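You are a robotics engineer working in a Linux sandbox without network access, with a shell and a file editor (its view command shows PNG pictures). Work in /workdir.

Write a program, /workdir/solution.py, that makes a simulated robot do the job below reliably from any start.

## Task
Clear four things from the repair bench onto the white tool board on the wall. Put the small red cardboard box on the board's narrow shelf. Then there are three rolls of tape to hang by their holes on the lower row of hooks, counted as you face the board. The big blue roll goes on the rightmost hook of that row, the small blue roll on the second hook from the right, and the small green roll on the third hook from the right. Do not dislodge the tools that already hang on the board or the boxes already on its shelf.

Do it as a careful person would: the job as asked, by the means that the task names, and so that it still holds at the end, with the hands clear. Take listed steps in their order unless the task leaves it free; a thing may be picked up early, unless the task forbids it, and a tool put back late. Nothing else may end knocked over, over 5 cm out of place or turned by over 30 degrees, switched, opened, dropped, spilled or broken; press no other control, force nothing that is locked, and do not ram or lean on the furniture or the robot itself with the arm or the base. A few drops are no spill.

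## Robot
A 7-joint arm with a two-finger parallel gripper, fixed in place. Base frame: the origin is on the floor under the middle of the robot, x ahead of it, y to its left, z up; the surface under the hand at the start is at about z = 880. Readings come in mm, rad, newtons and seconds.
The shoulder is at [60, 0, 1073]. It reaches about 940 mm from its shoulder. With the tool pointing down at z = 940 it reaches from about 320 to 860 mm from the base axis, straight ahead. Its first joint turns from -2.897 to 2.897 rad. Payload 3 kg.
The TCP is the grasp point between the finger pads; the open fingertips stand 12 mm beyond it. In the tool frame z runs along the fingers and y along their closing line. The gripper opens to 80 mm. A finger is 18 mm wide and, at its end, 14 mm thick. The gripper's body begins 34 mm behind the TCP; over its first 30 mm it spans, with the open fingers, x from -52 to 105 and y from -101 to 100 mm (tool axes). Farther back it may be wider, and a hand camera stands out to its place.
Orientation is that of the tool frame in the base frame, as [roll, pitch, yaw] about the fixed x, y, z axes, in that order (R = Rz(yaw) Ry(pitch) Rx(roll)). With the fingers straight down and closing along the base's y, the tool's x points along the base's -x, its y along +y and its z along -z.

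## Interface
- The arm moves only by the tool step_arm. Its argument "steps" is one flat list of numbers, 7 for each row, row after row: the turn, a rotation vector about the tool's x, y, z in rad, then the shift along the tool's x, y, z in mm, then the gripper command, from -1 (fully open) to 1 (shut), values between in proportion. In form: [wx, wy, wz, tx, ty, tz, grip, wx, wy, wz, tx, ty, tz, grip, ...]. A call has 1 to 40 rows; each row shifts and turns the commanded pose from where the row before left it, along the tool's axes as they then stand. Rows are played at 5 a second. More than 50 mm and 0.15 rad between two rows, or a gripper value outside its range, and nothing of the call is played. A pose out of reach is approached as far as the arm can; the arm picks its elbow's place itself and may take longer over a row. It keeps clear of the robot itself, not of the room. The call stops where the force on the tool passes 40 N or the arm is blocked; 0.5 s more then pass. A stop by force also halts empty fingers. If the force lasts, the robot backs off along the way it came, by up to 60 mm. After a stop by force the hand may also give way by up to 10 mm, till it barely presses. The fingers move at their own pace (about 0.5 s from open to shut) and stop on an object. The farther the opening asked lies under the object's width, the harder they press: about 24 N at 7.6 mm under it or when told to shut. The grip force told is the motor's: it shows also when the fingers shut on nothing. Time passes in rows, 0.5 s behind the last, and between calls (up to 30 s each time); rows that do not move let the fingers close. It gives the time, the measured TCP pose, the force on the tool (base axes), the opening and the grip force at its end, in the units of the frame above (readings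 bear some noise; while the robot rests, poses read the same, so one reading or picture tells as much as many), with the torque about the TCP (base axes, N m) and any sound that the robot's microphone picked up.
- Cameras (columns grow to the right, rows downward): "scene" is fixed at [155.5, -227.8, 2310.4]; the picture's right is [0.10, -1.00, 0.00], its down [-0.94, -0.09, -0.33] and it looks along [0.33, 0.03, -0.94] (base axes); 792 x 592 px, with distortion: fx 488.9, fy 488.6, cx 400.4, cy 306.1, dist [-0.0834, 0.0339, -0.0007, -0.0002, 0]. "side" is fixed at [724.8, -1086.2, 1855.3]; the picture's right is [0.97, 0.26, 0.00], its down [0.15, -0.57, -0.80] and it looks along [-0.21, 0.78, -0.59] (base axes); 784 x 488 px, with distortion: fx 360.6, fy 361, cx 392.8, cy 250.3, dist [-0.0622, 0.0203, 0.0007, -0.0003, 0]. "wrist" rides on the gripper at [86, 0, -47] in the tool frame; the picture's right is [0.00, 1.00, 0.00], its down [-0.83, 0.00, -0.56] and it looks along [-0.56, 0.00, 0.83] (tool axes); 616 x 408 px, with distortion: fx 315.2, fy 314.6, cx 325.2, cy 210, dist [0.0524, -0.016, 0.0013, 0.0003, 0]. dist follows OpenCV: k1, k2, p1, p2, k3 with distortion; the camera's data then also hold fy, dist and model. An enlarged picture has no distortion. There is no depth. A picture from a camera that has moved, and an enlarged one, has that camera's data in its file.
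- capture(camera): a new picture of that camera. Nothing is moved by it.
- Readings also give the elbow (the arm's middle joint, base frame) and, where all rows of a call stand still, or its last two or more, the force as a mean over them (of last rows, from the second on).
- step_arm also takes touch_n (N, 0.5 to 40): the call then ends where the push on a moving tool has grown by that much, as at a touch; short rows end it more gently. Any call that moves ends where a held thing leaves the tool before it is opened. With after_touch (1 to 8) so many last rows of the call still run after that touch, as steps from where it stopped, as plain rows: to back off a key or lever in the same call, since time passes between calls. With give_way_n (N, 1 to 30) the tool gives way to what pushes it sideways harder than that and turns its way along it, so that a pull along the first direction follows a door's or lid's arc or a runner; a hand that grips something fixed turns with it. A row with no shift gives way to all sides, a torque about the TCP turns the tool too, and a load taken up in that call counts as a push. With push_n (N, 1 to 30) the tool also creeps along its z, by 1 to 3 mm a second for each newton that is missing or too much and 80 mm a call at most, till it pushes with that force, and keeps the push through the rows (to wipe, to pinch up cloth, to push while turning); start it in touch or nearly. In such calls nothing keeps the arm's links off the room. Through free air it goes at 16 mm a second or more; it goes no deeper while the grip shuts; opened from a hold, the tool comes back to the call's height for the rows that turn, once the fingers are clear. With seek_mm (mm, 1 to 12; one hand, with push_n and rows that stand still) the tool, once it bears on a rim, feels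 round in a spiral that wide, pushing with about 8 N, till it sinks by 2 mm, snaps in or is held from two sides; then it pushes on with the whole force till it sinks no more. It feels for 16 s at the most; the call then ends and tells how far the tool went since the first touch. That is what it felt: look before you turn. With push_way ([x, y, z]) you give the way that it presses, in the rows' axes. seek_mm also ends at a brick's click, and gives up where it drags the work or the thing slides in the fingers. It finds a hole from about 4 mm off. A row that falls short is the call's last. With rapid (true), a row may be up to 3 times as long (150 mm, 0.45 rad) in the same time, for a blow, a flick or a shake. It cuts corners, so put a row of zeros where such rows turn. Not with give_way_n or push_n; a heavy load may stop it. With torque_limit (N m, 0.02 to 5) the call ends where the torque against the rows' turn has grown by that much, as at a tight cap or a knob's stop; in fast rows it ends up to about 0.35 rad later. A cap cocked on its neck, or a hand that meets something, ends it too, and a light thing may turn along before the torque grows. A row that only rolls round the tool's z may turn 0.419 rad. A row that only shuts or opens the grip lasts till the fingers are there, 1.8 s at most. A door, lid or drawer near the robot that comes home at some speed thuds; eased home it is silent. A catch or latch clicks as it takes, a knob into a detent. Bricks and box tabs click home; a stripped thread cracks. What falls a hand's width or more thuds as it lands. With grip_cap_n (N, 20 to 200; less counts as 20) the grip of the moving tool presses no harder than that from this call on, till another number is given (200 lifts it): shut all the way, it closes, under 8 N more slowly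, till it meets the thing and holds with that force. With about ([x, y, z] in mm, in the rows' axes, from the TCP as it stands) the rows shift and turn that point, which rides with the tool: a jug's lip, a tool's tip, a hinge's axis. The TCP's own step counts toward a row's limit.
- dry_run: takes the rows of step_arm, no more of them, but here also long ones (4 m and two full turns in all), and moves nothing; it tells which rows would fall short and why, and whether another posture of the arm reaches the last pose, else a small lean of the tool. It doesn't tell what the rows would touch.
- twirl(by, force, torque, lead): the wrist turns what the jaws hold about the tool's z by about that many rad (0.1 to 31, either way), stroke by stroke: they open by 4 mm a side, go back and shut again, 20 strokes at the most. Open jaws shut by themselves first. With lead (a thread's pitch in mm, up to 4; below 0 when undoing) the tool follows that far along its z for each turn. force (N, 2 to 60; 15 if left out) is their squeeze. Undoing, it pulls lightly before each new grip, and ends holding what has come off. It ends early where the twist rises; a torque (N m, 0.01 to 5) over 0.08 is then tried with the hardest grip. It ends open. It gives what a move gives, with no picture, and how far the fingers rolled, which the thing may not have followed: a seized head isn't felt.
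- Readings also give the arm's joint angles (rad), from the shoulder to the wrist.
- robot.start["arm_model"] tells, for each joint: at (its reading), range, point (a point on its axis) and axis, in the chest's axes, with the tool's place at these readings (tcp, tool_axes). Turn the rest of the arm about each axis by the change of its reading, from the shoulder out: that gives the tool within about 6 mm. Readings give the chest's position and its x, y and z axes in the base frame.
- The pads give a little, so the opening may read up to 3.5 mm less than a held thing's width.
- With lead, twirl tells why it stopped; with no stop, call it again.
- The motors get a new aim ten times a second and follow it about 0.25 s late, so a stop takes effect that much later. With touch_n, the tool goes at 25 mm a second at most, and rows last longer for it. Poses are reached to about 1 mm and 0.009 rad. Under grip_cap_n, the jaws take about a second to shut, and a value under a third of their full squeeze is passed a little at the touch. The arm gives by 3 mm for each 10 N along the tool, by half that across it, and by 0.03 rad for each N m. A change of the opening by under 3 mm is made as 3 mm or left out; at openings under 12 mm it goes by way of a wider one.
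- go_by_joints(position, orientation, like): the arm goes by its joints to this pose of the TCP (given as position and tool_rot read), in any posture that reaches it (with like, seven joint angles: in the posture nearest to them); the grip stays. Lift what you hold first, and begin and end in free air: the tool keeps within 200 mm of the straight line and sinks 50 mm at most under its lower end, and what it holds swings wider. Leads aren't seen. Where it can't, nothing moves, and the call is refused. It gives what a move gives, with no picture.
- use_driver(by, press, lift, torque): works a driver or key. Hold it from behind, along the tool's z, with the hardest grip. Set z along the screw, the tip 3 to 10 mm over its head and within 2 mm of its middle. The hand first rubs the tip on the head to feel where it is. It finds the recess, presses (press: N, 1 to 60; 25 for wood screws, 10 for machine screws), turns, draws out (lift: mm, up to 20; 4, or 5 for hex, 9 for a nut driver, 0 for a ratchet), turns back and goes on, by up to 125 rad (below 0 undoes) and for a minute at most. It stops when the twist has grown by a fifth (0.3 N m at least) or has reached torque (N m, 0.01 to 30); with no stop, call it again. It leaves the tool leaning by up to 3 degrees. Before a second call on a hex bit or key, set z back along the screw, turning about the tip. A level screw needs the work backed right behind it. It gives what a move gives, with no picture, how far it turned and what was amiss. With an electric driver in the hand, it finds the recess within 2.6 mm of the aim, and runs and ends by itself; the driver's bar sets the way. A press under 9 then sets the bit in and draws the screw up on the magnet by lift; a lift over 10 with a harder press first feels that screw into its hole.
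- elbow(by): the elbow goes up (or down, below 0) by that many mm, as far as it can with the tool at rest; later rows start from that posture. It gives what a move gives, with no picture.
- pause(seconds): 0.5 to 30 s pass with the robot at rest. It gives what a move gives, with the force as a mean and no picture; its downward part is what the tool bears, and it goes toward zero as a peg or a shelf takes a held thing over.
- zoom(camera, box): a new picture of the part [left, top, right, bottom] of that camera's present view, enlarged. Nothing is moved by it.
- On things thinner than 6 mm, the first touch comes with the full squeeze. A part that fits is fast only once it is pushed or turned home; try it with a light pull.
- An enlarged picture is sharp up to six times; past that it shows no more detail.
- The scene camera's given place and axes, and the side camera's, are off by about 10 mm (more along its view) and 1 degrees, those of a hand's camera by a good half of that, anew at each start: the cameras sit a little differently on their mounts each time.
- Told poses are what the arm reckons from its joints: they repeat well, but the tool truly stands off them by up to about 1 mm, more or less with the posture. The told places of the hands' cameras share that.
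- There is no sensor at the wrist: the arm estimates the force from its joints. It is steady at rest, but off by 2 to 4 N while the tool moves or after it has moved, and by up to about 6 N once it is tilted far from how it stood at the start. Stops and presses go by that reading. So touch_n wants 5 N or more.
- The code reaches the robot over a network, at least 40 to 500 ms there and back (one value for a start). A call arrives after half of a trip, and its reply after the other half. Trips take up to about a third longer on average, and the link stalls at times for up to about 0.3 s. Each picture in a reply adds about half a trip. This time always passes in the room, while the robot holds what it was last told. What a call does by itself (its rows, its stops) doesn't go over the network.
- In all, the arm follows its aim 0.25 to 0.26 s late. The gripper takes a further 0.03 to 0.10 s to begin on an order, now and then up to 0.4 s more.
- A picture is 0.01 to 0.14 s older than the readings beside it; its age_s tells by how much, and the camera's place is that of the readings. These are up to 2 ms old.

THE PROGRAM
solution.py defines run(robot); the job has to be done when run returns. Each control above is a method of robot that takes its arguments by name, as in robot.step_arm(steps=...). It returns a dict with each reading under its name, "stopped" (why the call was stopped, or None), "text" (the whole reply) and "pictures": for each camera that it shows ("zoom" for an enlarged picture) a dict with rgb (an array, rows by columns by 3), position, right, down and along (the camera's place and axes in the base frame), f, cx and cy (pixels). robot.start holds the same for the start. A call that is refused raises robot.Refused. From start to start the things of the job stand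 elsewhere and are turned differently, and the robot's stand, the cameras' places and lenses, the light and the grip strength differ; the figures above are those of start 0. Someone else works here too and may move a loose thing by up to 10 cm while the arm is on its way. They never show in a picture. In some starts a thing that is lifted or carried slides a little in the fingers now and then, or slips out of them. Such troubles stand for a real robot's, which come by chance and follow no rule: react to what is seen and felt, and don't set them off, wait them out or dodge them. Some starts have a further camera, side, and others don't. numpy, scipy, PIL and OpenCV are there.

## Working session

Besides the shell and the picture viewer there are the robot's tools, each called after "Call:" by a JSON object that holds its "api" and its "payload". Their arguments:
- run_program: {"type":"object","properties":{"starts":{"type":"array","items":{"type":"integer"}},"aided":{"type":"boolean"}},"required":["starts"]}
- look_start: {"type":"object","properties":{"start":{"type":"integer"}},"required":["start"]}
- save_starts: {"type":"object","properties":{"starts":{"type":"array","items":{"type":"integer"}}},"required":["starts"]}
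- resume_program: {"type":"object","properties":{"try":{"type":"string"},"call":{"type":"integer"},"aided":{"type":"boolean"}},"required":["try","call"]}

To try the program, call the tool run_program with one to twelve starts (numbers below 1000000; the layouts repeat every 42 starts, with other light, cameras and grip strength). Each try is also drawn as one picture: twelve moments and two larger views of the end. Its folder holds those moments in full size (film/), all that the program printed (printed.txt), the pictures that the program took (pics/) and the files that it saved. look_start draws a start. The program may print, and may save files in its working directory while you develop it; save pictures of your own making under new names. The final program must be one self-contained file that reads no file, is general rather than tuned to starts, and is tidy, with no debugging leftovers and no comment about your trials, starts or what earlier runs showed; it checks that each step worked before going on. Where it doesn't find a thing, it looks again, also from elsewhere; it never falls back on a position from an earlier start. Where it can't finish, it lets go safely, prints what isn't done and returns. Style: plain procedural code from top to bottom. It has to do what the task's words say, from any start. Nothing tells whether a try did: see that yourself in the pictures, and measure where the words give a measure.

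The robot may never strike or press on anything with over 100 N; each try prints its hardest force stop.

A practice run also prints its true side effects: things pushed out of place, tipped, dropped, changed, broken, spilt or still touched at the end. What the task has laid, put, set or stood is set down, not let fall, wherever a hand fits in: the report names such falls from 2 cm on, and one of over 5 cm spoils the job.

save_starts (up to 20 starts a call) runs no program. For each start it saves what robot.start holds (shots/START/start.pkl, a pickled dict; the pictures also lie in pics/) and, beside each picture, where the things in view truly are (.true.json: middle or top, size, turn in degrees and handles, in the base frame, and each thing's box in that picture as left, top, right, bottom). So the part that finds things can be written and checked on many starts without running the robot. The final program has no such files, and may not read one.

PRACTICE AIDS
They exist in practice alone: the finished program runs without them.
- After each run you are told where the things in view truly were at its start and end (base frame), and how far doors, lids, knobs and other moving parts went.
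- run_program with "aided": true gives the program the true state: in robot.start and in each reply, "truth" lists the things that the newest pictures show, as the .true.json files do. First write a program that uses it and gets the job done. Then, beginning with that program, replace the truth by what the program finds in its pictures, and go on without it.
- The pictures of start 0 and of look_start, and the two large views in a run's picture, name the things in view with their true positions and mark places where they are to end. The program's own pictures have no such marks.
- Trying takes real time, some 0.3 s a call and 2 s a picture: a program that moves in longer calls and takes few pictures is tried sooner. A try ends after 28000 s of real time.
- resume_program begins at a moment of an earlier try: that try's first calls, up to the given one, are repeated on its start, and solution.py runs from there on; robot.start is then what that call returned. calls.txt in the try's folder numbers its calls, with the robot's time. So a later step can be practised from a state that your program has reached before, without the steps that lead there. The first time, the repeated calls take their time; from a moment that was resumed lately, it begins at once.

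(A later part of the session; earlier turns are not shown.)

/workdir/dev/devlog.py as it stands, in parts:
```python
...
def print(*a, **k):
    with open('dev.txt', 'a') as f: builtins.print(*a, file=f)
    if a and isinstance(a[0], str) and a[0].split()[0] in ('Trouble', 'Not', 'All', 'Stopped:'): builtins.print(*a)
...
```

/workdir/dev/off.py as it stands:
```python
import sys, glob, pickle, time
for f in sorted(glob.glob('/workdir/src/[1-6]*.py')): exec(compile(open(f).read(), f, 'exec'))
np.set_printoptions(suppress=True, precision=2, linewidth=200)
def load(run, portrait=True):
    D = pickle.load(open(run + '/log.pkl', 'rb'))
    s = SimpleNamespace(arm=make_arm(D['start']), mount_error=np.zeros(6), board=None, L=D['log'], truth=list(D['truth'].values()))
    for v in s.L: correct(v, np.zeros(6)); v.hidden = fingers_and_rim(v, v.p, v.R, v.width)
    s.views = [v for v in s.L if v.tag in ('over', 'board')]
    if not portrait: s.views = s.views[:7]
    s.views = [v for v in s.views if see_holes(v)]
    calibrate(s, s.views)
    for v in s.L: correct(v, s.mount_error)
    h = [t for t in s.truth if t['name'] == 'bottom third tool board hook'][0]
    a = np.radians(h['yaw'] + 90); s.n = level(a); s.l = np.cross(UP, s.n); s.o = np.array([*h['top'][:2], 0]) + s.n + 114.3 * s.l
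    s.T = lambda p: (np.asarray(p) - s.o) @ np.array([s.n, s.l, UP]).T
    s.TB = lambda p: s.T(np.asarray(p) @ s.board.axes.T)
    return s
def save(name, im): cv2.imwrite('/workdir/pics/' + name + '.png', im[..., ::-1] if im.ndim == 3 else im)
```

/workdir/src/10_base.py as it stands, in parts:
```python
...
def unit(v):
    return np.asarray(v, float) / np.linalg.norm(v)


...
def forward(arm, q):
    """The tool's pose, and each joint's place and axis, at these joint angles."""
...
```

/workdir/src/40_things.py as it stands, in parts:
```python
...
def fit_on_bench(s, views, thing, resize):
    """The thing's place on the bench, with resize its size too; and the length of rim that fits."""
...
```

Call:
{"api": "run_program", "payload": {"starts": [45,53,42,59,52,91], "aided": true}}

```text
start 45: the program ran to its end; ended at 340 s after 218 calls; force stops 0; side effects: none; picture: runs/020_start45/film.png
truly, at the start (base frame, mm): fret wire box middle [465.0, 81.0, 900.0], turned -35.0 degrees; tool board shelf top [457.0, 712.0, 1308.0], turned -45.0 degrees; insulating tape middle [297.0, 113.0, 889.0], turned 135.0 degrees; bottom second tool board hook top [376.0, 792.0, 1503.0], turned -45.0 degrees; insulating tape middle [375.0, 35.0, 889.0], turned 135.0 degrees; bottom third tool board hook top [537.0, 630.0, 1503.0], turned -45.0 degrees; masking tape middle [544.0, -78.0, 892.0], turned 135.0 degrees; bottom right tool board hook top [712.0, 446.0, 1503.0], turned -45.0 degrees; spare knob middle [894.0, 191.0, 1212.0], turned -23.0 degrees; spare knob middle [920.0, 165.0, 1212.0], turned -73.0 degrees; boxed valve middle [879.0, 207.0, 1480.0], turned -45.0 degrees; spare knob middle [920.0, 218.0, 1212.0], turned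 169.0 degrees; boxed valve middle [901.0, 185.0, 1480.0], turned -45.0 degrees; soldering station switch middle [528.0, 198.0, 917.0], turned to -18.0 degrees (shut -18.0, open 18.0); boxed valve middle [922.0, 162.0, 1480.0], turned -45.0 degrees; spare knob middle [946.0, 192.0, 1212.0], turned -116.0 degrees
truly, at the end (base frame, mm): fret wire box middle [579.0, 572.0, 1328.0], turned -45.0 degrees; tool board shelf top [457.0, 712.0, 1308.0], turned -45.0 degrees; insulating tape middle [372.0, 789.0, 1487.0], turned 135.0 degrees; bottom second tool board hook top [376.0, 792.0, 1503.0], turned -45.0 degrees; insulating tape middle [533.0, 626.0, 1486.0], turned -141.0 degrees; bottom third tool board hook top [537.0, 630.0, 1503.0], turned -45.0 degrees; masking tape middle [708.0, 441.0, 1467.0], turned 132.0 degrees; bottom right tool board hook top [712.0, 446.0, 1503.0], turned -45.0 degrees; flat screwdriver middle [344.0, 867.0, 1607.0], turned 1.0 degrees; screw box middle [421.0, 749.0, 1330.0], turned -42.0 degrees; screw box middle [472.0, 698.0, 1330.0], turned -48.0 degrees; sleeving box middle [351.0, 818.0, 1323.0], turned -44.0 degrees; nut driver middle [612.0, 597.0, 1599.0], turned -120.0 degrees; rubber mallet middle [189.0, 965.0, 1556.0], turned -136.0 degrees
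truly, parts that move: soldering station switch turns from -18 (shut) to 18 (open) degrees: -18 at the start, -18 to -18 on the way, -18 at the end; low e tuning peg turns from 0 (shut) to 360 (open) degrees: -0 at the start, -0 to -0 on the way, -0 at the end; a string tuning peg turns from 0 (shut) to 360 (open) degrees: -0 at the start, -0 to -0 on the way, -0 at the end; high e tuning peg turns from 0 (shut) to 360 (open) degrees: 0 at the start, 0 to 0 on the way, 0 at the end; d string tuning peg turns from 0 (shut) to 360 (open) degrees: -0 at the start, -0 to -0 on the way, -0 at the end; g string tuning peg turns from 0 (shut) to 360 (open) degrees: 0 at the start, 0 to 0 on the way, 0 at the end; b string tuning peg turns from 0 (shut) to 360 (open) degrees: 0 at the start, 0 to 0 on the way, 0 at the end; high e guitar string turns from -1 (shut) to 1 (open) degrees: 0 at the start, 0 to 0 on the way, 0 at the end
Trouble with the red box: it is no longer where it was.
Trouble with the small green roll: it slipped out of the fingers.
All four things are on the tool board.

start 53: the program ran to its end; ended at 439 s after 282 calls; force stops 0; side effects: none; picture: runs/020_start53/film.png
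truly, at the start (base frame, mm): fret wire box middle [435.0, 186.0, 900.0], turned 36.0 degrees; tool board shelf top [457.0, 783.0, 1308.0], turned -45.0 degrees; insulating tape middle [297.0, 184.0, 889.0], turned 135.0 degrees; bottom second tool board hook top [376.0, 863.0, 1503.0], turned -45.0 degrees; insulating tape middle [375.0, 106.0, 889.0], turned 135.0 degrees; bottom third tool board hook top [537.0, 701.0, 1503.0], turned -45.0 degrees; masking tape middle [544.0, -7.0, 892.0], turned 135.0 degrees; bottom right tool board hook top [712.0, 517.0, 1503.0], turned -45.0 degrees; valve heater switch middle [669.0, -109.0, 972.0], turned to -18.0 degrees (shut -18.0, open 18.0); valve type dial middle [728.0, -170.0, 969.0], turned to -50.0 degrees (shut -50.0, open 50.0); solvent dish middle [628.0, -192.0, 889.0], turned -45.0 degrees; valve tester needle middle [830.0, -134.0, 962.0], turned to -40.0 degrees (shut -40.0, open 40.0); valve test button middle [799.0, -240.0, 963.0], slid to -0.0 (shut 0.0, open 3.0); valve tester middle [778.0, -141.0, 927.0], turned -45.0 degrees
truly, at the end (base frame, mm): fret wire box middle [582.0, 645.0, 1328.0], turned -46.0 degrees; tool board shelf top [457.0, 783.0, 1308.0], turned -45.0 degrees; insulating tape middle [387.0, 874.0, 1485.0], turned 133.0 degrees; bottom second tool board hook top [376.0, 863.0, 1503.0], turned -45.0 degrees; insulating tape middle [532.0, 696.0, 1487.0], turned 141.0 degrees; bottom third tool board hook top [537.0, 701.0, 1503.0], turned -45.0 degrees; masking tape middle [707.0, 512.0, 1467.0], turned 136.0 degrees; bottom right tool board hook top [712.0, 517.0, 1503.0], turned -45.0 degrees; flat screwdriver middle [344.0, 938.0, 1607.0], turned 1.0 degrees; screw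 box middle [421.0, 820.0, 1330.0], turned -42.0 degrees; screw box middle [472.0, 769.0, 1330.0], turned -48.0 degrees; sleeving box middle [351.0, 889.0, 1323.0], turned -44.0 degrees; nut driver middle [612.0, 668.0, 1599.0], turned -120.0 degrees; rubber mallet middle [189.0, 1036.0, 1556.0], turned -136.0 degrees
truly, parts that move: valve heater switch turns from -18 (shut) to 18 (open) degrees: -18 at the start, -18 to -18 on the way, -18 at the end; valve type dial turns from -50 (shut) to 50 (open) degrees: -50 at the start, -50 to -50 on the way, -50 at the end; valve tester needle turns from -40 (shut) to 40 (open) degrees: -40 at the start, -40 to -40 on the way, -40 at the end; valve test button slides from 0 (shut) to 3 (open) mm: -0 at the start, -0 to -0 on the way, -0 at the end; low e tuning peg turns from 0 (shut) to 360 (open) degrees: -0 at the start, -0 to -0 on the way, -0 at the end; a string tuning peg turns from 0 (shut) to 360 (open) degrees: -0 at the start, -0 to -0 on the way, -0 at the end; high e tuning peg turns from 0 (shut) to 360 (open) degrees: 0 at the start, 0 to 0 on the way, 0 at the end; d string tuning peg turns from 0 (shut) to 360 (open) degrees: -0 at the start, -0 to -0 on the way, -0 at the end
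Trouble with the small green roll: it slipped out of the fingers.
Trouble with the small green roll: it lies out of reach.
All four things are on the tool board.

start 42: the program ran to its end; ended at 262 s after 191 calls; force stops 0; side effects: none; picture: runs/020_start42/film.png
truly, at the start (base frame, mm): fret wire box middle [402.0, -438.0, 900.0], turned -152.0 degrees; tool board shelf top [827.0, -20.0, 1308.0], turned -90.0 degrees; insulating tape middle [290.0, -330.0, 889.0], turned 90.0 degrees; bottom second tool board hook top [826.0, 94.0, 1503.0], turned -90.0 degrees; insulating tape middle [290.0, -440.0, 889.0], turned 90.0 degrees; bottom third tool board hook top [826.0, -134.0, 1503.0], turned -90.0 degrees; masking tape middle [330.0, -640.0, 892.0], turned 90.0 degrees; bottom right tool board hook top [819.0, -388.0, 1503.0], turned -90.0 degrees; screw box middle [827.0, 32.0, 1330.0], turned -87.0 degrees; sleeving box middle [827.0, 130.0, 1323.0], turned -89.0 degrees; screw box middle [827.0, -40.0, 1330.0], turned -93.0 degrees; low e tuning peg middle [520.0, -75.0, 979.0], turned to -0.0 degrees (shut 0.0, open 360.0); a string tuning peg middle [520.0, -115.0, 979.0], turned to -0.0 degrees (shut 0.0, open 360.0); low e guitar string middle [483.0, 270.0, 999.0], turned to 0.0 degrees (shut -1.0, open 1.0); a guitar string middle [474.0, 270.0, 999.0], turned to 0.0 degrees (shut -1.0, open 1.0); d guitar string middle [465.0, 270.0, 999.0], turned to 0.0 degrees (shut -1.0, open 1.0)
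truly, at the end (base frame, mm): fret wire box middle [817.0, -205.0, 1328.0], turned -90.0 degrees; tool board shelf top [827.0, -20.0, 1308.0], turned -90.0 degrees; insulating tape middle [818.0, 94.0, 1486.0], turned -168.0 degrees; bottom second tool board hook top [826.0, 94.0, 1503.0], turned -90.0 degrees; insulating tape middle [821.0, -134.0, 1486.0], turned 85.0 degrees; bottom third tool board hook top [826.0, -134.0, 1503.0], turned -90.0 degrees; masking tape middle [811.0, -388.0, 1468.0], turned 92.0 degrees; bottom right tool board hook top [819.0, -388.0, 1503.0], turned -90.0 degrees; flat screwdriver middle [856.0, 170.0, 1607.0], turned -44.0 degrees; screw box middle [827.0, 32.0, 1330.0], turned -87.0 degrees; sleeving box middle [827.0, 130.0, 1323.0], turned -89.0 degrees; screw box middle [827.0, -40.0, 1330.0], turned -93.0 degrees; rubber mallet middle [816.0, 348.0, 1556.0], turned 179.0 degrees; nut driver middle [855.0, -211.0, 1599.0], turned -165.0 degrees
truly, parts that move: low e tuning peg turns from 0 (shut) to 360 (open) degrees: -0 at the start, -0 to -0 on the way, -0 at the end; a string tuning peg turns from 0 (shut) to 360 (open) degrees: -0 at the start, -0 to -0 on the way, -0 at the end; low e guitar string turns from -1 (shut) to 1 (open) degrees: 0 at the start, 0 to 0 on the way, 0 at the end; a guitar string turns from -1 (shut) to 1 (open) degrees: 0 at the start, 0 to 0 on the way, 0 at the end; d guitar string turns from -1 (shut) to 1 (open) degrees: 0 at the start, 0 to 0 on the way, 0 at the end; d string tuning peg turns from 0 (shut) to 360 (open) degrees: -0 at the start, -0 to -0 on the way, -0 at the end; high e tuning peg turns from 0 (shut) to 360 (open) degrees: 0 at the start, 0 to 0 on the way, 0 at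 the end; g string tuning peg turns from 0 (shut) to 360 (open) degrees: 0 at the start, 0 to 0 on the way, 0 at the end
Trouble with the small blue roll: it is no longer where it was.
All four things are on the tool board.

start 59: the program ran to its end; ended at 322 s after 222 calls; force stops 0; side effects: none; picture: runs/020_start59/film.png
truly, at the start (base frame, mm): fret wire box middle [548.0, 80.0, 900.0], turned 121.0 degrees; tool board shelf top [528.0, 712.0, 1308.0], turned -45.0 degrees; insulating tape middle [368.0, 113.0, 889.0], turned 135.0 degrees; bottom second tool board hook top [447.0, 792.0, 1503.0], turned -45.0 degrees; insulating tape middle [445.0, 35.0, 889.0], turned 135.0 degrees; bottom third tool board hook top [608.0, 630.0, 1503.0], turned -45.0 degrees; masking tape middle [615.0, -78.0, 892.0], turned 135.0 degrees; bottom right tool board hook top [783.0, 446.0, 1503.0], turned -45.0 degrees; soldering station switch middle [598.0, 198.0, 917.0], turned to -18.0 degrees (shut -18.0, open 18.0); clamped jack plug middle [684.0, 94.0, 921.0], turned -45.0 degrees; spare knob middle [965.0, 191.0, 1212.0], turned -23.0 degrees; iron temperature knob middle [563.0, 237.0, 915.0], turned to -0.0 degrees (shut -135.0, open 135.0); boxed valve middle [950.0, 207.0, 1480.0], turned -45.0 degrees; spare knob middle [990.0, 165.0, 1212.0], turned -73.0 degrees; soldering station middle [589.0, 292.0, 922.0], turned -45.0 degrees; valve heater switch middle [740.0, -179.0, 972.0], turned to -18.0 degrees (shut -18.0, open 18.0)
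truly, at the end (base frame, mm): fret wire box middle [651.0, 574.0, 1328.0], turned 135.0 degrees; tool board shelf top [528.0, 712.0, 1308.0], turned -45.0 degrees; insulating tape middle [453.0, 799.0, 1486.0], turned 135.0 degrees; bottom second tool board hook top [447.0, 792.0, 1503.0], turned -45.0 degrees; insulating tape middle [603.0, 625.0, 1487.0], turned 139.0 degrees; bottom third tool board hook top [608.0, 630.0, 1503.0], turned -45.0 degrees; masking tape middle [777.0, 441.0, 1467.0], turned 132.0 degrees; bottom right tool board hook top [783.0, 446.0, 1503.0], turned -45.0 degrees; flat screwdriver middle [415.0, 867.0, 1607.0], turned 1.0 degrees; screw box middle [491.0, 749.0, 1330.0], turned -42.0 degrees; screw box middle [542.0, 698.0, 1330.0], turned -48.0 degrees; sleeving box middle [422.0, 818.0, 1323.0], turned -44.0 degrees; nut driver middle [683.0, 597.0, 1599.0], turned -120.0 degrees; rubber mallet middle [260.0, 965.0, 1556.0], turned -136.0 degrees
truly, parts that move: soldering station switch turns from -18 (shut) to 18 (open) degrees: -18 at the start, -18 to -18 on the way, -18 at the end; iron temperature knob turns from -135 (shut) to 135 (open) degrees: -0 at the start, -0 to -0 on the way, -0 at the end; valve heater switch turns from -18 (shut) to 18 (open) degrees: -18 at the start, -18 to -18 on the way, -18 at the end; low e tuning peg turns from 0 (shut) to 360 (open) degrees: -0 at the start, -0 to -0 on the way, -0 at the end; a string tuning peg turns from 0 (shut) to 360 (open) degrees: -0 at the start, -0 to -0 on the way, -0 at the end; high e tuning peg turns from 0 (shut) to 360 (open) degrees: 0 at the start, 0 to 0 on the way, 0 at the end; d string tuning peg turns from 0 (shut) to 360 (open) degrees: -0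 at the start, -0 to -0 on the way, -0 at the end; g string tuning peg turns from 0 (shut) to 360 (open) degrees: 0 at the start, 0 to 0 on the way, 0 at the end
All four things are on the tool board.

start 52: the program ran to its end; ended at 289 s after 194 calls; force stops 0; side effects: none; picture: runs/020_start52/film.png
truly, at the start (base frame, mm): fret wire box middle [369.0, -130.0, 900.0], turned 87.0 degrees; insulating tape middle [290.0, -130.0, 889.0], turned 90.0 degrees; bottom second tool board hook top [826.0, 294.0, 1503.0], turned -90.0 degrees; insulating tape middle [290.0, -240.0, 889.0], turned 90.0 degrees; bottom third tool board hook top [826.0, 66.0, 1503.0], turned -90.0 degrees; masking tape middle [330.0, -440.0, 892.0], turned 90.0 degrees; bottom right tool board hook top [819.0, -188.0, 1503.0], turned -90.0 degrees; screw box middle [827.0, 160.0, 1330.0], turned -93.0 degrees; d string tuning peg middle [520.0, 45.0, 979.0], turned to -0.0 degrees (shut 0.0, open 360.0); a string tuning peg middle [520.0, 85.0, 979.0], turned to -0.0 degrees (shut 0.0, open 360.0); low e tuning peg middle [520.0, 125.0, 979.0], turned to -0.0 degrees (shut 0.0, open 360.0); screw box middle [827.0, 232.0, 1330.0], turned -87.0 degrees; g string tuning peg middle [400.0, 45.0, 979.0], turned to 0.0 degrees (shut 0.0, open 360.0); soldering iron middle [568.0, -97.0, 929.0], turned 0.0 degrees; b string tuning peg middle [400.0, 85.0, 979.0], turned to 0.0 degrees (shut 0.0, open 360.0); nut driver middle [855.0, -11.0, 1599.0], turned -165.0 degrees
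truly, at the end (base frame, mm): fret wire box middle [812.0, -5.0, 1328.0], turned 91.0 degrees; tool board shelf top [827.0, 180.0, 1308.0], turned -90.0 degrees; insulating tape middle [820.0, 294.0, 1487.0], turned -88.0 degrees; bottom second tool board hook top [826.0, 294.0, 1503.0], turned -90.0 degrees; insulating tape middle [819.0, 66.0, 1486.0], turned 93.0 degrees; bottom third tool board hook top [826.0, 66.0, 1503.0], turned -90.0 degrees; masking tape middle [813.0, -188.0, 1468.0], turned 91.0 degrees; bottom right tool board hook top [819.0, -188.0, 1503.0], turned -90.0 degrees; flat screwdriver middle [856.0, 370.0, 1607.0], turned -44.0 degrees; screw box middle [827.0, 232.0, 1330.0], turned -87.0 degrees; screw box middle [827.0, 160.0, 1330.0], turned -93.0 degrees; sleeving box middle [827.0, 330.0, 1323.0], turned -89.0 degrees; nut driver middle [855.0, -11.0, 1599.0], turned -165.0 degrees; rubber mallet middle [816.0, 548.0, 1556.0], turned 179.0 degrees
truly, parts that move: d string tuning peg turns from 0 (shut) to 360 (open) degrees: -0 at the start, -0 to -0 on the way, -0 at the end; a string tuning peg turns from 0 (shut) to 360 (open) degrees: -0 at the start, -0 to -0 on the way, -0 at the end; low e tuning peg turns from 0 (shut) to 360 (open) degrees: -0 at the start, -0 to -0 on the way, -0 at the end; g string tuning peg turns from 0 (shut) to 360 (open) degrees: 0 at the start, 0 to 0 on the way, 0 at the end; b string tuning peg turns from 0 (shut) to 360 (open) degrees: 0 at the start, 0 to 0 on the way, 0 at the end; high e tuning peg turns from 0 (shut) to 360 (open) degrees: 0 at the start, 0 to 0 on the way, 0 at the end; high e guitar string turns from -1 (shut) to 1 (open) degrees: 0 at the start, 0 to 0 on the way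, 0 at the end; b guitar string turns from -1 (shut) to 1 (open) degrees: 0 at the start, 0 to 0 on the way, 0 at the end
Trouble with the small blue roll: it slipped out of the fingers.
All four things are on the tool board.

start 91: the program ran to its end; ended at 754 s after 460 calls; force stops 0; side effects: none; picture: runs/020_start91/film.png
truly, at the start (base frame, mm): fret wire box middle [377.0, 221.0, 900.0], turned 16.0 degrees; tool board shelf top [457.0, 783.0, 1308.0], turned -45.0 degrees; insulating tape middle [297.0, 184.0, 889.0], turned 135.0 degrees; bottom second tool board hook top [376.0, 863.0, 1503.0], turned -45.0 degrees; insulating tape middle [375.0, 106.0, 889.0], turned 135.0 degrees; bottom third tool board hook top [537.0, 701.0, 1503.0], turned -45.0 degrees; masking tape middle [544.0, -7.0, 892.0], turned 135.0 degrees; bottom right tool board hook top [712.0, 517.0, 1503.0], turned -45.0 degrees; valve heater switch middle [669.0, -109.0, 972.0], turned to -18.0 degrees (shut -18.0, open 18.0); valve type dial middle [728.0, -170.0, 969.0], turned to -50.0 degrees (shut -50.0, open 50.0); solvent dish middle [628.0, -192.0, 889.0], turned -45.0 degrees; valve test button middle [799.0, -240.0, 963.0], slid to -0.0 (shut 0.0, open 3.0); valve tester middle [778.0, -141.0, 927.0], turned -45.0 degrees
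truly, at the end (base frame, mm): fret wire box middle [583.0, 647.0, 1328.0], turned -45.0 degrees; tool board shelf top [457.0, 783.0, 1308.0], turned -45.0 degrees; insulating tape middle [380.0, 868.0, 1486.0], turned 133.0 degrees; bottom second tool board hook top [376.0, 863.0, 1503.0], turned -45.0 degrees; insulating tape middle [534.0, 698.0, 1487.0], turned 133.0 degrees; bottom third tool board hook top [537.0, 701.0, 1503.0], turned -45.0 degrees; masking tape middle [709.0, 514.0, 1467.0], turned 121.0 degrees; bottom right tool board hook top [712.0, 517.0, 1503.0], turned -45.0 degrees; flat screwdriver middle [344.0, 938.0, 1607.0], turned 1.0 degrees; screw box middle [421.0, 820.0, 1330.0], turned -42.0 degrees; screw box middle [472.0, 769.0, 1330.0], turned -48.0 degrees; sleeving box middle [351.0, 889.0, 1323.0], turned -44.0 degrees; nut driver middle [612.0, 668.0, 1599.0], turned -120.0 degrees; rubber mallet middle [189.0, 1036.0, 1556.0], turned -136.0 degrees
truly, parts that move: valve heater switch turns from -18 (shut) to 18 (open) degrees: -18 at the start, -18 to -18 on the way, -18 at the end; valve type dial turns from -50 (shut) to 50 (open) degrees: -50 at the start, -50 to -50 on the way, -50 at the end; valve test button slides from 0 (shut) to 3 (open) mm: -0 at the start, -0 to -0 on the way, -0 at the end; low e tuning peg turns from 0 (shut) to 360 (open) degrees: -0 at the start, -0 to -0 on the way, -0 at the end; a string tuning peg turns from 0 (shut) to 360 (open) degrees: -0 at the start, -8.2 to -0 on the way, -8.2 at the end; d string tuning peg turns from 0 (shut) to 360 (open) degrees: -0 at the start, -0 to -0 on the way, -0 at the end; high e tuning peg turns from 0 (shut) to 360 (open) degrees: 0 at the start,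 0 to 0 on the way, 0 at the end; g string tuning peg turns from 0 (shut) to 360 (open) degrees: 0 at the start, 0 to 0 on the way, 0 at the end
Trouble with the big blue roll: it slipped out of the fingers.
Trouble with the big blue roll: it slipped out of the fingers.
Trouble with the small green roll: it is no longer where it was.
Trouble with the small green roll: it slipped out of the fingers.
Trouble with the small green roll: it slipped out of the fingers.
Trouble with the small green roll: it is no longer where it was.
Trouble with the small green roll: it lies out of reach.
All four things are on the tool board.
```

```bash
cd /workdir; sed -n '4,$p' runs/020_start91/dev.txt | grep -v "in hand" | cut -c1-175; echo; grep -v "in hand" runs/020_start53/dev.txt | tail -22 | cut -c1-175; grep -h -A3 "grasp cost.*pitch" runs/020_start{45,42,59,52}/dev.txt | grep -B1 -A1 "stop:" | cut -c1-190 | head -20
```

```text
   grasp cost 162 [14.  0.  9.] pitch 12
      stop: stopped in row 5: the force on the tool changed by as much as was asked; the commanded pose now lies on the row's line, as far along as the tool got [ 553.  634. 1
   line off [-0.4 -0.2  5.7] [ 0.8  0.5  0.2  0.9  0.1  1.  -1.6] [-1.6  4.1 -0.4] stopped in row 5: the force on
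   let go at [ 567.4  631.2 1344. ] w 39.3 stretch 702 [ 0.8  0.5  0.2  0.9  0.1  1.  -1.6]
the big blue roll [545.4  -6.5 893.7] [55.4 41.1 24.4] bench 881.5 tops 2318
   grasp cost 0 [ 0. 47.  4.] pitch 0
      stop: stopped in row 4: the held thing left the tool; the commanded pose is now the measured one [ 534.  -52. 1001.] [-0.8  0.4  0.2] w 0.0
   line off [   0.6   -0.7 -126.4] [-0.1 -0.1 -0.   2.4 -0.   0.9  0.2] [-0.8  0.4  0.2] stopped in row 4: the held thi
Trouble with the big blue roll: it slipped out of the fingers.
  go [ 490.  318. 1536.] [ 0.4 -0.3  0.2  1.6  0.2  1.  -0.2] [ 0.4 -0.3  0.1  1.6  0.2  1.  -0.2] gap 346 low 951 
the big blue roll [541.8 -19.6 893.4] [55.4 41.1 24.8] bench 881.0 tops 2215
   grasp cost 0 [ -0. -47.   4.] pitch 0
      stop: stopped in row 6: the held thing left the tool; the commanded pose is now the measured one [ 495.  -20. 1045.] [1.1 0.5 0.5] w 0.0
   line off [ -0.   -0.4 -81.9] [ 0.  -0.3 -0.   2.5 -0.   1.  -1.6] [1.1 0.5 0.5] stopped in row 6: the held thi
Trouble with the big blue roll: it slipped out of the fingers.
the big blue roll [526.8 -18.7 893.4] [55.3 41.1 24.9] bench 881.0 tops 1931
   grasp cost 0 [  0. -47.   4.] pitch 0
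   let go at [ 709.8  511.3 1469.9] w 15.8 stretch 677 [ 0.9  0.5 -0.1  1.1  0.9  0.  -1.3]
the small blue roll [375.4 106.8 890.7] [30.2 20.2 19.3] bench 881.0 tops 1163
   grasp cost 0 [0. 0. 5.] pitch 0
   let go at [ 533.1  696.1 1488.1] w 59.2 stretch 705 [ 0.8  0.7  0.3  0.8 -0.9  0.2 -0.4]
the small green roll [297.6 184.7 891.6] [31.2 19.9 18.1] bench 882.5 tops 1092
   grasp cost 25 [-1.  0.  6.] pitch 12
      stop: stopped in row 7: the force on the tool changed by as much as was asked; the commanded pose now lies on the row's line, as far along as the tool got [ 505. -104.  
   line off [1.1 0.4 3.4] [-0.   0.  -0.2  2.7 -0.3  0.3 -2.3] [-1.9  0.3  0.7] stopped in row 7: the force on
   let go at [ 504.7 -103.4  892. ] w 61.3 stretch 334 [-0.   0.  -0.2  2.7 -0.3  0.3 -2.3]
the small green roll [ 506.1 -103.   890.7] [31.4 19.9 18.3] bench 881.5 tops 1227
   grasp cost 200 [-19.   0.  34.] pitch 90
Trouble with the small green roll: it is no longer where it was.
the small green roll [ 506.4 -103.2  890.2] [31.3 20.  19.4] bench 880.5 tops 1338
   grasp cost 200 [-19.   0.  34.] pitch 90
  refused [ 322.  578. 1252.] [-0.8 -0.3  1.2  2.1  0.7  1.2  0.1] [-0.7  0.5  1.9  2.2 -0.1  0.   0.6] it found no way there; nothing
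      stop: stopped in row 12: the held thing left the tool; the commanded pose is now the measured one [ 332.  562. 1245.] [ 0.7  2.6 -2. ] w 0.0
   line off [  9.5 -15.7  -7.1] [-0.3 -0.5  1.1  2.1  1.6  0.8 -0.4] [ 0.7  2.6 -2. ] stopped in row 12: the held th
  travel failed [ 229.  690. 1557.] [ 332.  562. 1245.]
Trouble with the small green roll: it slipped out of the fingers.
the small green roll [406.6 428.1 893.1] [31.7 19.7 21.1] bench 882.5 tops 3753
   grasp cost 267 [1. 0. 4.] pitch 12
      stop: stopped in row 4: the held thing left the tool; the commanded pose is now the measured one [407. 428. 994.] [-0.1  0.8 -0.6] w 0.0
   line off [  -0.    -0.3 -133.3] [ 1.1  0.1 -0.1  2.1 -0.2  0.9  1.9] [-0.1  0.8 -0.6] stopped in row 4: the held thi
Trouble with the small green roll: it slipped out of the fingers.
  go [ 216.  609. 1555.] [ 1.2  0.1  0.2  1.1 -0.4  1.2  0.4] [ 1.4  0.1  0.   1.1 -0.3  1.2  0.4] gap 255 low 945 
the small green roll [406.9 428.  893.4] [31.8 19.9 20.9] bench 883.0 tops 3628
   grasp cost 290 [1. 0. 4.] pitch 12
   line off [-0.1  0.1  2.5] [ 1.7  0.2  0.2  2.4  0.2  0.4 -0.7] [-1.3  0.   1.4] 
   let go at [-105.6  503.5  893. ] w 59.4 stretch 410 [ 1.7  0.2  0.2  2.4  0.2  0.4 -0.7]
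   line off [-0.4 -0.3 -2.5] [ 1.7  0.1  0.2  2.4  0.2  0.5 -0.7] [-0.2  0.3 -0.3] 
the small green roll [-105.8  504.5  890.3] [31.5 19.8 19.7] bench 880.5 tops 2599
   grasp cost 200 [-19.   0.  34.] pitch 90
  refused [-175.  462. 1091.] [1.3 0.3 0.1 1.5 0.6 2.  0.4] [ 2.5  0.1  0.   2.3 -1.5  1.6 -2.3] it found no way there; nothing
  refused [-175.  462. 1091.] [ 1.8  0.2  0.2  1.9 -0.5  1.8 -1. ] [ 2.5  0.1  0.   2.3 -1.5  1.6 -2.3] it found no way there; nothing
  refused [ -60.  468. 1072.] [ 1.8  0.2  0.2  1.9 -0.5  1.8 -1. ] [ 2.1  0.1  0.1  2.1 -1.   1.7 -1.6] it found no way there; nothing
  refused [-175.  462. 1091.] [ 1.9  0.1  0.3  2.1 -1.   1.8 -1.6] [ 2.5  0.1  0.   2.3 -1.5  1.6 -2.3] it found no way there; nothing
Trouble with the small green roll: it is no longer where it was.
  go [ -69.  543. 1113.] [ 1.2  0.4  1.2  2.  -1.5  2.  -1.9] [ 1.1  0.4  1.2  2.  -1.5  2.  -1.9] gap 591 low 972 
the small green roll [-105.7  504.4  890.6] [31.6 19.8 19.1] bench 881.0 tops 2568
   grasp cost 200 [-19.   0.  34.] pitch 90
  refused [-148.  435. 1092.] [1.3 0.3 0.1 1.5 0.6 2.  0.3] [ 2.5 -0.   0.   2.4 -1.5  1.6  0.8] it found no way there; nothing
  refused [-148.  435. 1092.] [ 1.8  0.1  0.2  2.  -0.5  1.8  0.6] [ 2.5 -0.   0.   2.4 -1.5  1.6  0.8] it found no way there; nothing
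   line off [37.5  0.3 -7.9] [ 1.   0.8  1.7  2.3 -1.6  2.4  0.9] [ 0.2  2.2 -0.4] 
  travel failed [-148.  435. 1092.] [-111.  435. 1084.]
Trouble with the small green roll: it lies out of reach.
  go [ -50.  503. 1098.] [ 1.1  0.4  1.2  1.9 -1.2  2.   0.6] [ 1.   0.5  1.3  1.9 -1.2  2.   0.6] gap 605 low 977 
the small green roll [-105.7  504.4  890.3] [31.6 19.9 19.6] bench 880.5 tops 2580
   grasp cost 200 [-19.   0.  34.] pitch 90
  refused [-175.  462. 1091.] [1.3 0.3 0.1 1.5 0.6 2.  0.3] [ 2.5  0.1  0.   2.3 -1.5  1.6 -2.3] it found no way there; nothing
  refused [-175.  462. 1091.] [ 1.8  0.2  0.1  1.9 -0.5  1.8 -1. ] [ 2.5  0.1  0.   2.3 -1.5  1.6 -2.3] it found no way there; nothing
  refused [ -58.  467. 1072.] [ 1.8  0.2  0.1  1.9 -0.5  1.8 -1. ] [ 2.2  0.1  0.1  2.1 -1.   1.7 -1.7] it found no way there; nothing
  refused [-175.  462. 1091.] [ 1.9  0.1  0.4  2.1 -1.   1.8 -1.6] [ 2.5  0.1  0.   2.3 -1.5  1.6 -2.3] it found no way there; nothing
  refused [ 371.  529. 1307.] [ 2.   0.1 -0.8  1.9 -0.6  1.4 -1.7] [ 2.7  1.  -1.9  2.2  0.1  0.2 -1.1] it found no way there; nothing
  go [ 235.  688. 1558.] [ 2.3  0.3 -1.1  1.3 -2.   0.6  0.6] [ 2.3  1.1 -2.   1.4  0.2 -0.1 -0.5] gap 231 low 1208 
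      stop: stopped in row 4: the force on the tool changed by as much as was asked; the commanded pose now lies on the row's line, as far along as the tool got [ 342.  795. 1
   line off [ 7.2 17.2  9.3] [ 1.6  1.1 -1.7  0.7 -0.5  0.1  0.3] [ 2.2  3.8 -1. ] stopped in row 4: the force on
   let go at [ 351.9  832.9 1504.6] w 17.8 stretch 719 [ 1.5  1.1 -1.7  0.5 -0.4  0.2  0.2]
  refused [ 315.  585. 1410.] [ 2.3  1.1 -2.1  1.4 -0.7 -0.1  0.4] [ 2.8  0.8 -2.   1.9 -0.3  0.3  0.2] it found no way there; nothing
All four things are on the tool board.
real 1454 s

   grasp cost 38 [0. 0. 6.] pitch 0
  refused [ 286.  184. 1140.] [-0.3 -0.1 -0.   1.8 -0.1  1.7 -0.9] [-0.5 -1.3  0.7  2.6  0.7  1.7  2. ] it found no way there; nothing
  refused [ 286.  184. 1140.] [-0.4 -0.7  0.3  2.2  0.3  1.7  0.5] [-0.5 -1.3  0.7  2.6  0.7  1.7  2. ] it found no way there; nothing
  refused [ 322.  145. 1208.] [-0.4 -0.7  0.3  2.2  0.3  1.7  0.5] [-0.4 -1.   0.5  2.4  0.5  1.7  1.3] it found no way there; nothing
  refused [ 286.  184. 1140.] [-0.1 -0.9  0.3  2.4  0.3  1.6  1.5] [-0.5 -1.3  0.7  2.6  0.7  1.7  2. ] it found no way there; nothing
   line off [ 11.7 -12.3  20.2] [-0.  -1.   0.4  2.6  0.4  1.5  2.1] [-1.2  0.4 -0.8] 
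  travel failed [ 286.  184. 1140.] [ 298.  172. 1161.]
Trouble with the small green roll: it lies out of reach.
the small green roll [285.9 184.5 890. ] [31.4 20.  18.3] bench 880.9000000000001 tops 1038
   grasp cost 41 [-1.  0.  6.] pitch 12
      stop: stopped in row 7: the force on the tool changed by as much as was asked; the commanded pose now lies on the row's line, as far along as the tool got [ 505. -104.  
   line off [0.7 0.1 2.8] [-0.1  0.1 -0.1  2.4 -0.1  0.8 -0.2] [-0.1  2.3  0. ] stopped in row 7: the force on
   let go at [ 504.9 -104.   889.8] w 60.2 stretch 414 [-0.1  0.1 -0.1  2.4 -0.1  0.8 -0.2]
the small green roll [ 503.7 -103.7  889. ] [31.4 20.1 20.1] bench 878.9000000000001 tops 1368
   grasp cost 200 [-19.   0.  34.] pitch 90
  refused [ 321.  579. 1250.] [-0.7 -0.3  1.2  2.1  0.7  1.1  0.1] [-0.6  0.5  1.9  2.2 -0.1  0.   0.6] it found no way there; nothing
  go [ 228.  691. 1556.] [ 0.4  0.3  1.1  1.2  2.   0.2 -1. ] [ 0.3  0.8  1.6  1.4 -0.2 -0.3  0.6] gap 277 low 1210 
      stop: stopped in row 3: the force on the tool changed by as much as was asked; the commanded pose now lies on the row's line, as far along as the tool got [ 341.  798. 1
   line off [ 8.3 19.4 10.1] [ 0.9  1.   1.3  0.6  0.6  0.2 -0.3] [ 0.9 -2.8  1. ] stopped in row 3: the force on
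   let go at [ 351.   835.2 1505.9] w 18.2 stretch 718 [ 0.9  1.   1.3  0.5  0.6  0.2 -0.3]
All four things are on the tool board.
real 887 s
   grasp cost 116 [-4.  0. 11.] pitch 22
      stop: stopped in row 4: the held thing left the tool; the commanded pose is now the measured one [ 297.  113. 1012.] [-2.5 -1.5 -0.3] w 0.0
   line off [   0.2   -0.2 -119.3] [ 0.5 -0.6 -0.1  2.8  0.1  1.3  0.4] [-2.5 -1.5 -0.3] stopped in row 4: the held thi
--
   in hand 63 [0.4 0.  2.9] 2.4 [0.3 0.  9.1] err [ 0.8 -0.7  0.8]
      stop: stopped in row 7: the force on the tool changed by as much as was asked; the commanded pose now lies on the row's line, as far along as the tool got [ 504. -105.  898.] [ 0.4 -0.
   line off [ 0.7 -0.7  2.1] [-0.1  0.  -0.1  2.6  0.1  0.5 -1.1] [ 0.4 -0.8  0.3] stopped in row 7: the force on
--
   grasp cost 0 [0. 0. 6.] pitch 0
      stop: stopped in row 9: the held thing left the tool; the commanded pose is now the measured one [ 292. -240. 1124.] [ 1.4 -0.4  0. ] w 8.7
   line off [ 0.6 -0.1  0.1] [-0.6 -0.7 -0.2  2.6 -0.1  1.3 -2. ] [ 1.4 -0.4  0. ] stopped in row 9: the held thi
```

```bash
cd /workdir; cat > dev/t27.py <<'EOF'
exec(open('/workdir/dev/off.py').read())
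import re
M=np.array([-165,185.])
def chain(arm,q):
    tcp,R,P,_=forward(arm,q)
    pts=np.vstack([np.linspace(P[0],P[3],6),np.linspace(P[3],P[4],8),P[6],tcp]); return pts
def md(arm,q):
    pts=chain(arm,q); d=np.linalg.norm(pts[:,:2]-M,axis=1); k=d.argmin(); return round(d[k]),k,pts[k].round().tolist()
ok=[];bad={}
for run in sorted(glob.glob('runs/01[789]*')+glob.glob('runs/020*')):
    D=pickle.load(open(run+'/log.pkl','rb')); s=SimpleNamespace(**D['s'])
    ok+=[md(s.arm,v.q) for v in D['log']]
    import os
    for ln in open(run+('/dev.txt' if os.path.exists(run+'/dev.txt') else '/printed.txt')):
        if 'refused' in ln:
            a=[np.array(x.split(),float) for x in re.findall(r'\[([^\]]*)\]',ln)]
            bad[tuple((a[2]*2).round())]=(md(s.arm,a[2]),a[2])
ok.sort(); seen=set()
for o in ok:
    key=(o[0]//10,o[1])
    if key not in seen and o[0]<215: seen.add(key); print('ok',o)
for m,q in sorted(bad.values(),key=lambda b:b[0]): print('bad',m,q)
EOF
python dev/t27.py
```

```text
ok (99, np.int64(11), [-185.0, 282.0, 1083.0])
ok (108, np.int64(11), [-195.0, 289.0, 1025.0])
ok (120, np.int64(11), [-70.0, 259.0, 1482.0])
ok (123, np.int64(5), [-74.0, 102.0, 1353.0])
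ok (126, np.int64(8), [-69.0, 103.0, 1351.0])
ok (130, np.int64(5), [-66.0, 100.0, 1357.0])
ok (130, np.int64(8), [-72.0, 94.0, 1340.0])
ok (140, np.int64(7), [-60.0, 92.0, 1365.0])
ok (140, np.int64(8), [-29.0, 220.0, 1387.0])
ok (142, np.int64(5), [-88.0, 65.0, 1357.0])
ok (152, np.int64(10), [-23.0, 239.0, 1410.0])
ok (157, np.int64(9), [-10.0, 209.0, 1365.0])
ok (161, np.int64(9), [-16.0, 248.0, 1268.0])
ok (164, np.int64(5), [-46.0, 72.0, 1373.0])
ok (166, np.int64(10), [-2.0, 215.0, 1463.0])
ok (170, np.int64(5), [-75.0, 41.0, 1368.0])
ok (180, np.int64(5), [-20.0, 77.0, 1380.0])
ok (190, np.int64(5), [-118.0, 0.0, 1347.0])
ok (200, np.int64(5), [-65.0, 11.0, 1374.0])
ok (204, np.int64(9), [38.0, 164.0, 1413.0])
ok (205, np.int64(10), [39.0, 204.0, 1394.0])
ok (210, np.int64(5), [-27.0, 27.0, 1387.0])
ok (212, np.int64(8), [-46.0, 10.0, 1385.0])
bad (2, np.int64(5), [-167.0, 184.0, 1218.0]) [-0.5 -1.3  0.7  2.6  0.7  1.7  2. ]
bad (15, np.int64(10), [-178.0, 178.0, 1249.0]) [ 2.5  0.1  0.   2.3 -1.5  1.6 -2.3]
bad (24, np.int64(11), [-189.0, 186.0, 1227.0]) [ 2.5 -0.   0.   2.4 -1.5  1.6  0.8]
bad (32, np.int64(5), [-134.0, 178.0, 1266.0]) [ 2.7  1.  -1.9  2.2  0.1  0.2 -1.1]
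bad (46, np.int64(10), [-120.0, 196.0, 1458.0]) [ 2.2 -0.1  0.1  1.6 -0.6  1.7 -1.1]
bad (51, np.int64(9), [-116.0, 201.0, 1311.0]) [ 2.2  0.1  0.1  2.1 -1.   1.7 -1.7]
bad (68, np.int64(5), [-134.0, 125.0, 1305.0]) [-0.4 -1.   0.5  2.4  0.5  1.7  1.3]
bad (75, np.int64(5), [-106.0, 139.0, 1318.0]) [ 2.8  0.8 -2.   1.9 -0.3  0.3  0.2]
bad (80, np.int64(8), [-99.0, 141.0, 1308.0]) [ 0.  -1.   0.9  2.3  0.   0.4  0.7]
bad (82, np.int64(5), [-111.0, 123.0, 1323.0]) [-0.4 -0.9  0.6  2.4 -0.3  0.6  0.9]
bad (85, np.int64(5), [-99.0, 132.0, 1326.0]) [-0.5 -0.9  0.5  2.3 -0.2  0.6  0.6]
bad (86, np.int64(5), [-80.0, 203.0, 1287.0]) [-0.7 -1.   0.9  2.3  0.   0.4  0.7]
bad (92, np.int64(7), [-91.0, 130.0, 1333.0]) [-0.1 -0.8  1.   2.1 -0.   0.4  0.7]
bad (94, np.int64(5), [-112.0, 108.0, 1329.0]) [-0.4 -0.9  0.4  2.2  0.   0.7  0.3]
bad (102, np.int64(11), [-85.0, 248.0, 1477.0]) [ 2.1 -0.2  0.   1.7  0.6  1.6  1.3]
bad (107, np.int64(5), [-61.0, 210.0, 1292.0]) [-0.8 -1.   0.8  2.3  0.   0.5  0.7]
bad (177, np.int64(10), [7.0, 227.0, 1462.0]) [ 1.8 -0.2  0.   1.7  0.5  1.6  1. ]
bad (202, np.int64(9), [35.0, 163.0, 1407.0]) [ 1.1 -0.3  0.4  2.  -1.5  1.4  0.2]
bad (231, np.int64(9), [66.0, 184.0, 1429.0]) [ 1.4 -0.2  0.1  1.8 -1.6  1.4  0.2]
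bad (244, np.int64(9), [77.0, 153.0, 1413.0]) [ 1.3 -0.3  0.1  2.  -1.6  1.5  0.2]
bad (251, np.int64(7), [85.0, 164.0, 1400.0]) [ 1.5  0.1 -0.1  1.3 -2.2  0.7  0.5]
bad (277, np.int64(5), [50.0, 10.0, 1399.0]) [-0.8 -0.3 -0.   2.7  1.6  1.6 -0.8]
bad (279, np.int64(5), [43.0, -2.0, 1399.0]) [ 0.6 -0.3  0.1  2.  -1.6  1.5  0.2]
bad (285, np.int64(5), [66.0, 18.0, 1399.0]) [ 0.8 -0.2  0.1  1.8  1.8 -0.1 -2.3]
bad (285, np.int64(7), [93.0, 66.0, 1404.0]) [ 1.1 -0.2 -0.   1.9 -1.6  0.9  0.3]
bad (291, np.int64(0), [60.0, 0.0, 1073.0]) [-0.7  0.5  1.9  2.2 -0.1  0.   0.6]
bad (291, np.int64(0), [60.0, -0.0, 1073.0]) [-0.9  0.5  1.9  2.3 -0.3  0.   0.8]
bad (291, np.int64(0), [60.0, -0.0, 1073.0]) [ 0.1  0.7  1.7  1.5 -0.2 -0.4  0.8]
```

```bash
cd /workdir; cat > dev/t28.py <<'EOF'
exec(open('/workdir/dev/off.py').read())
for run in sorted(glob.glob('runs/019*')+glob.glob('runs/02*')):
    D=pickle.load(open(run+'/log.pkl','rb')); L=D['log']; s=SimpleNamespace(**D['s']); out=[]
    for k,v in enumerate(L):
        if v.tag!='confirm': continue
        th=v.thing; s.bench=th.centre[2]-th.size[2]/2
        seen,rim=fit_on_bench(s,[v],th,False); d=seen.centre-th.centre
        ts=[t for t in v.truth if ('tape' in t['name'] if th.roll else 'fret wire' in t['name'])]
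        e=min([np.linalg.norm((t['centre']-th.centre)[:2]) for t in ts] or [99])
        ray=unit(th.centre-v.eye)
        if np.linalg.norm(d)>2.5 or rim<70 or e>3: out.append('%d %s rim %.0f d %.1f perp %.1f true %.0f%s'%(k,th.name[4:9],rim,np.linalg.norm(d),np.linalg.norm(np.cross(d,ray)),e,' H' if abs(v.R[2,2])<0.5 else ''))
    print(run[5:],' | '.join(out))
EOF
python dev/t28.py
```

```text
019_start42 
019_start45 20 red b rim 0 d 0.0 perp 0.0 true 66
019_start46 
019_start53 
019_start56 19 red b rim 270 d 3.1 perp 3.1 true 1 | 20 red b rim 264 d 3.1 perp 3.1 true 1 | 31 big b rim 566 d 3.1 perp 3.0 true 1 | 32 big b rim 495 d 56.9 perp 52.2 true 60 | 52 small rim 258 d 2.5 perp 2.1 true 1 | 106 small rim 271 d 2.9 perp 1.3 true 1 H | 107 small rim 79 d 4.0 perp 0.4 true 1 H
019_start59 71 small rim 164 d 3.2 perp 0.9 true 1 H
019_start91 70 small rim 242 d 2.7 perp 2.5 true 1 H | 71 small rim 138 d 6.7 perp 0.7 true 1 H
019_start95 
020_start42 43 small rim 0 d 0.0 perp 0.0 true 90
020_start45 20 red b rim 206 d 55.8 perp 49.9 true 56
020_start52 
020_start53 96 small rim 165 d 2.9 perp 0.7 true 0 H
020_start59 
020_start91 88 small rim 240 d 3.2 perp 2.8 true 1 H | 89 small rim 130 d 12.2 perp 1.1 true 1 H | 97 small rim 146 d 4.6 perp 2.2 true 2 H | 119 small rim 187 d 3.7 perp 2.3 true 1 | 132 small rim 231 d 2.5 perp 2.1 true 0 | 133 small rim 185 d 3.5 perp 2.2 true 0 | 143 small rim 138 d 5.9 perp 0.4 true 0 H | 156 small rim 238 d 2.5 perp 2.5 true 1 H | 157 small rim 140 d 3.5 perp 0.9 true 1 H
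```

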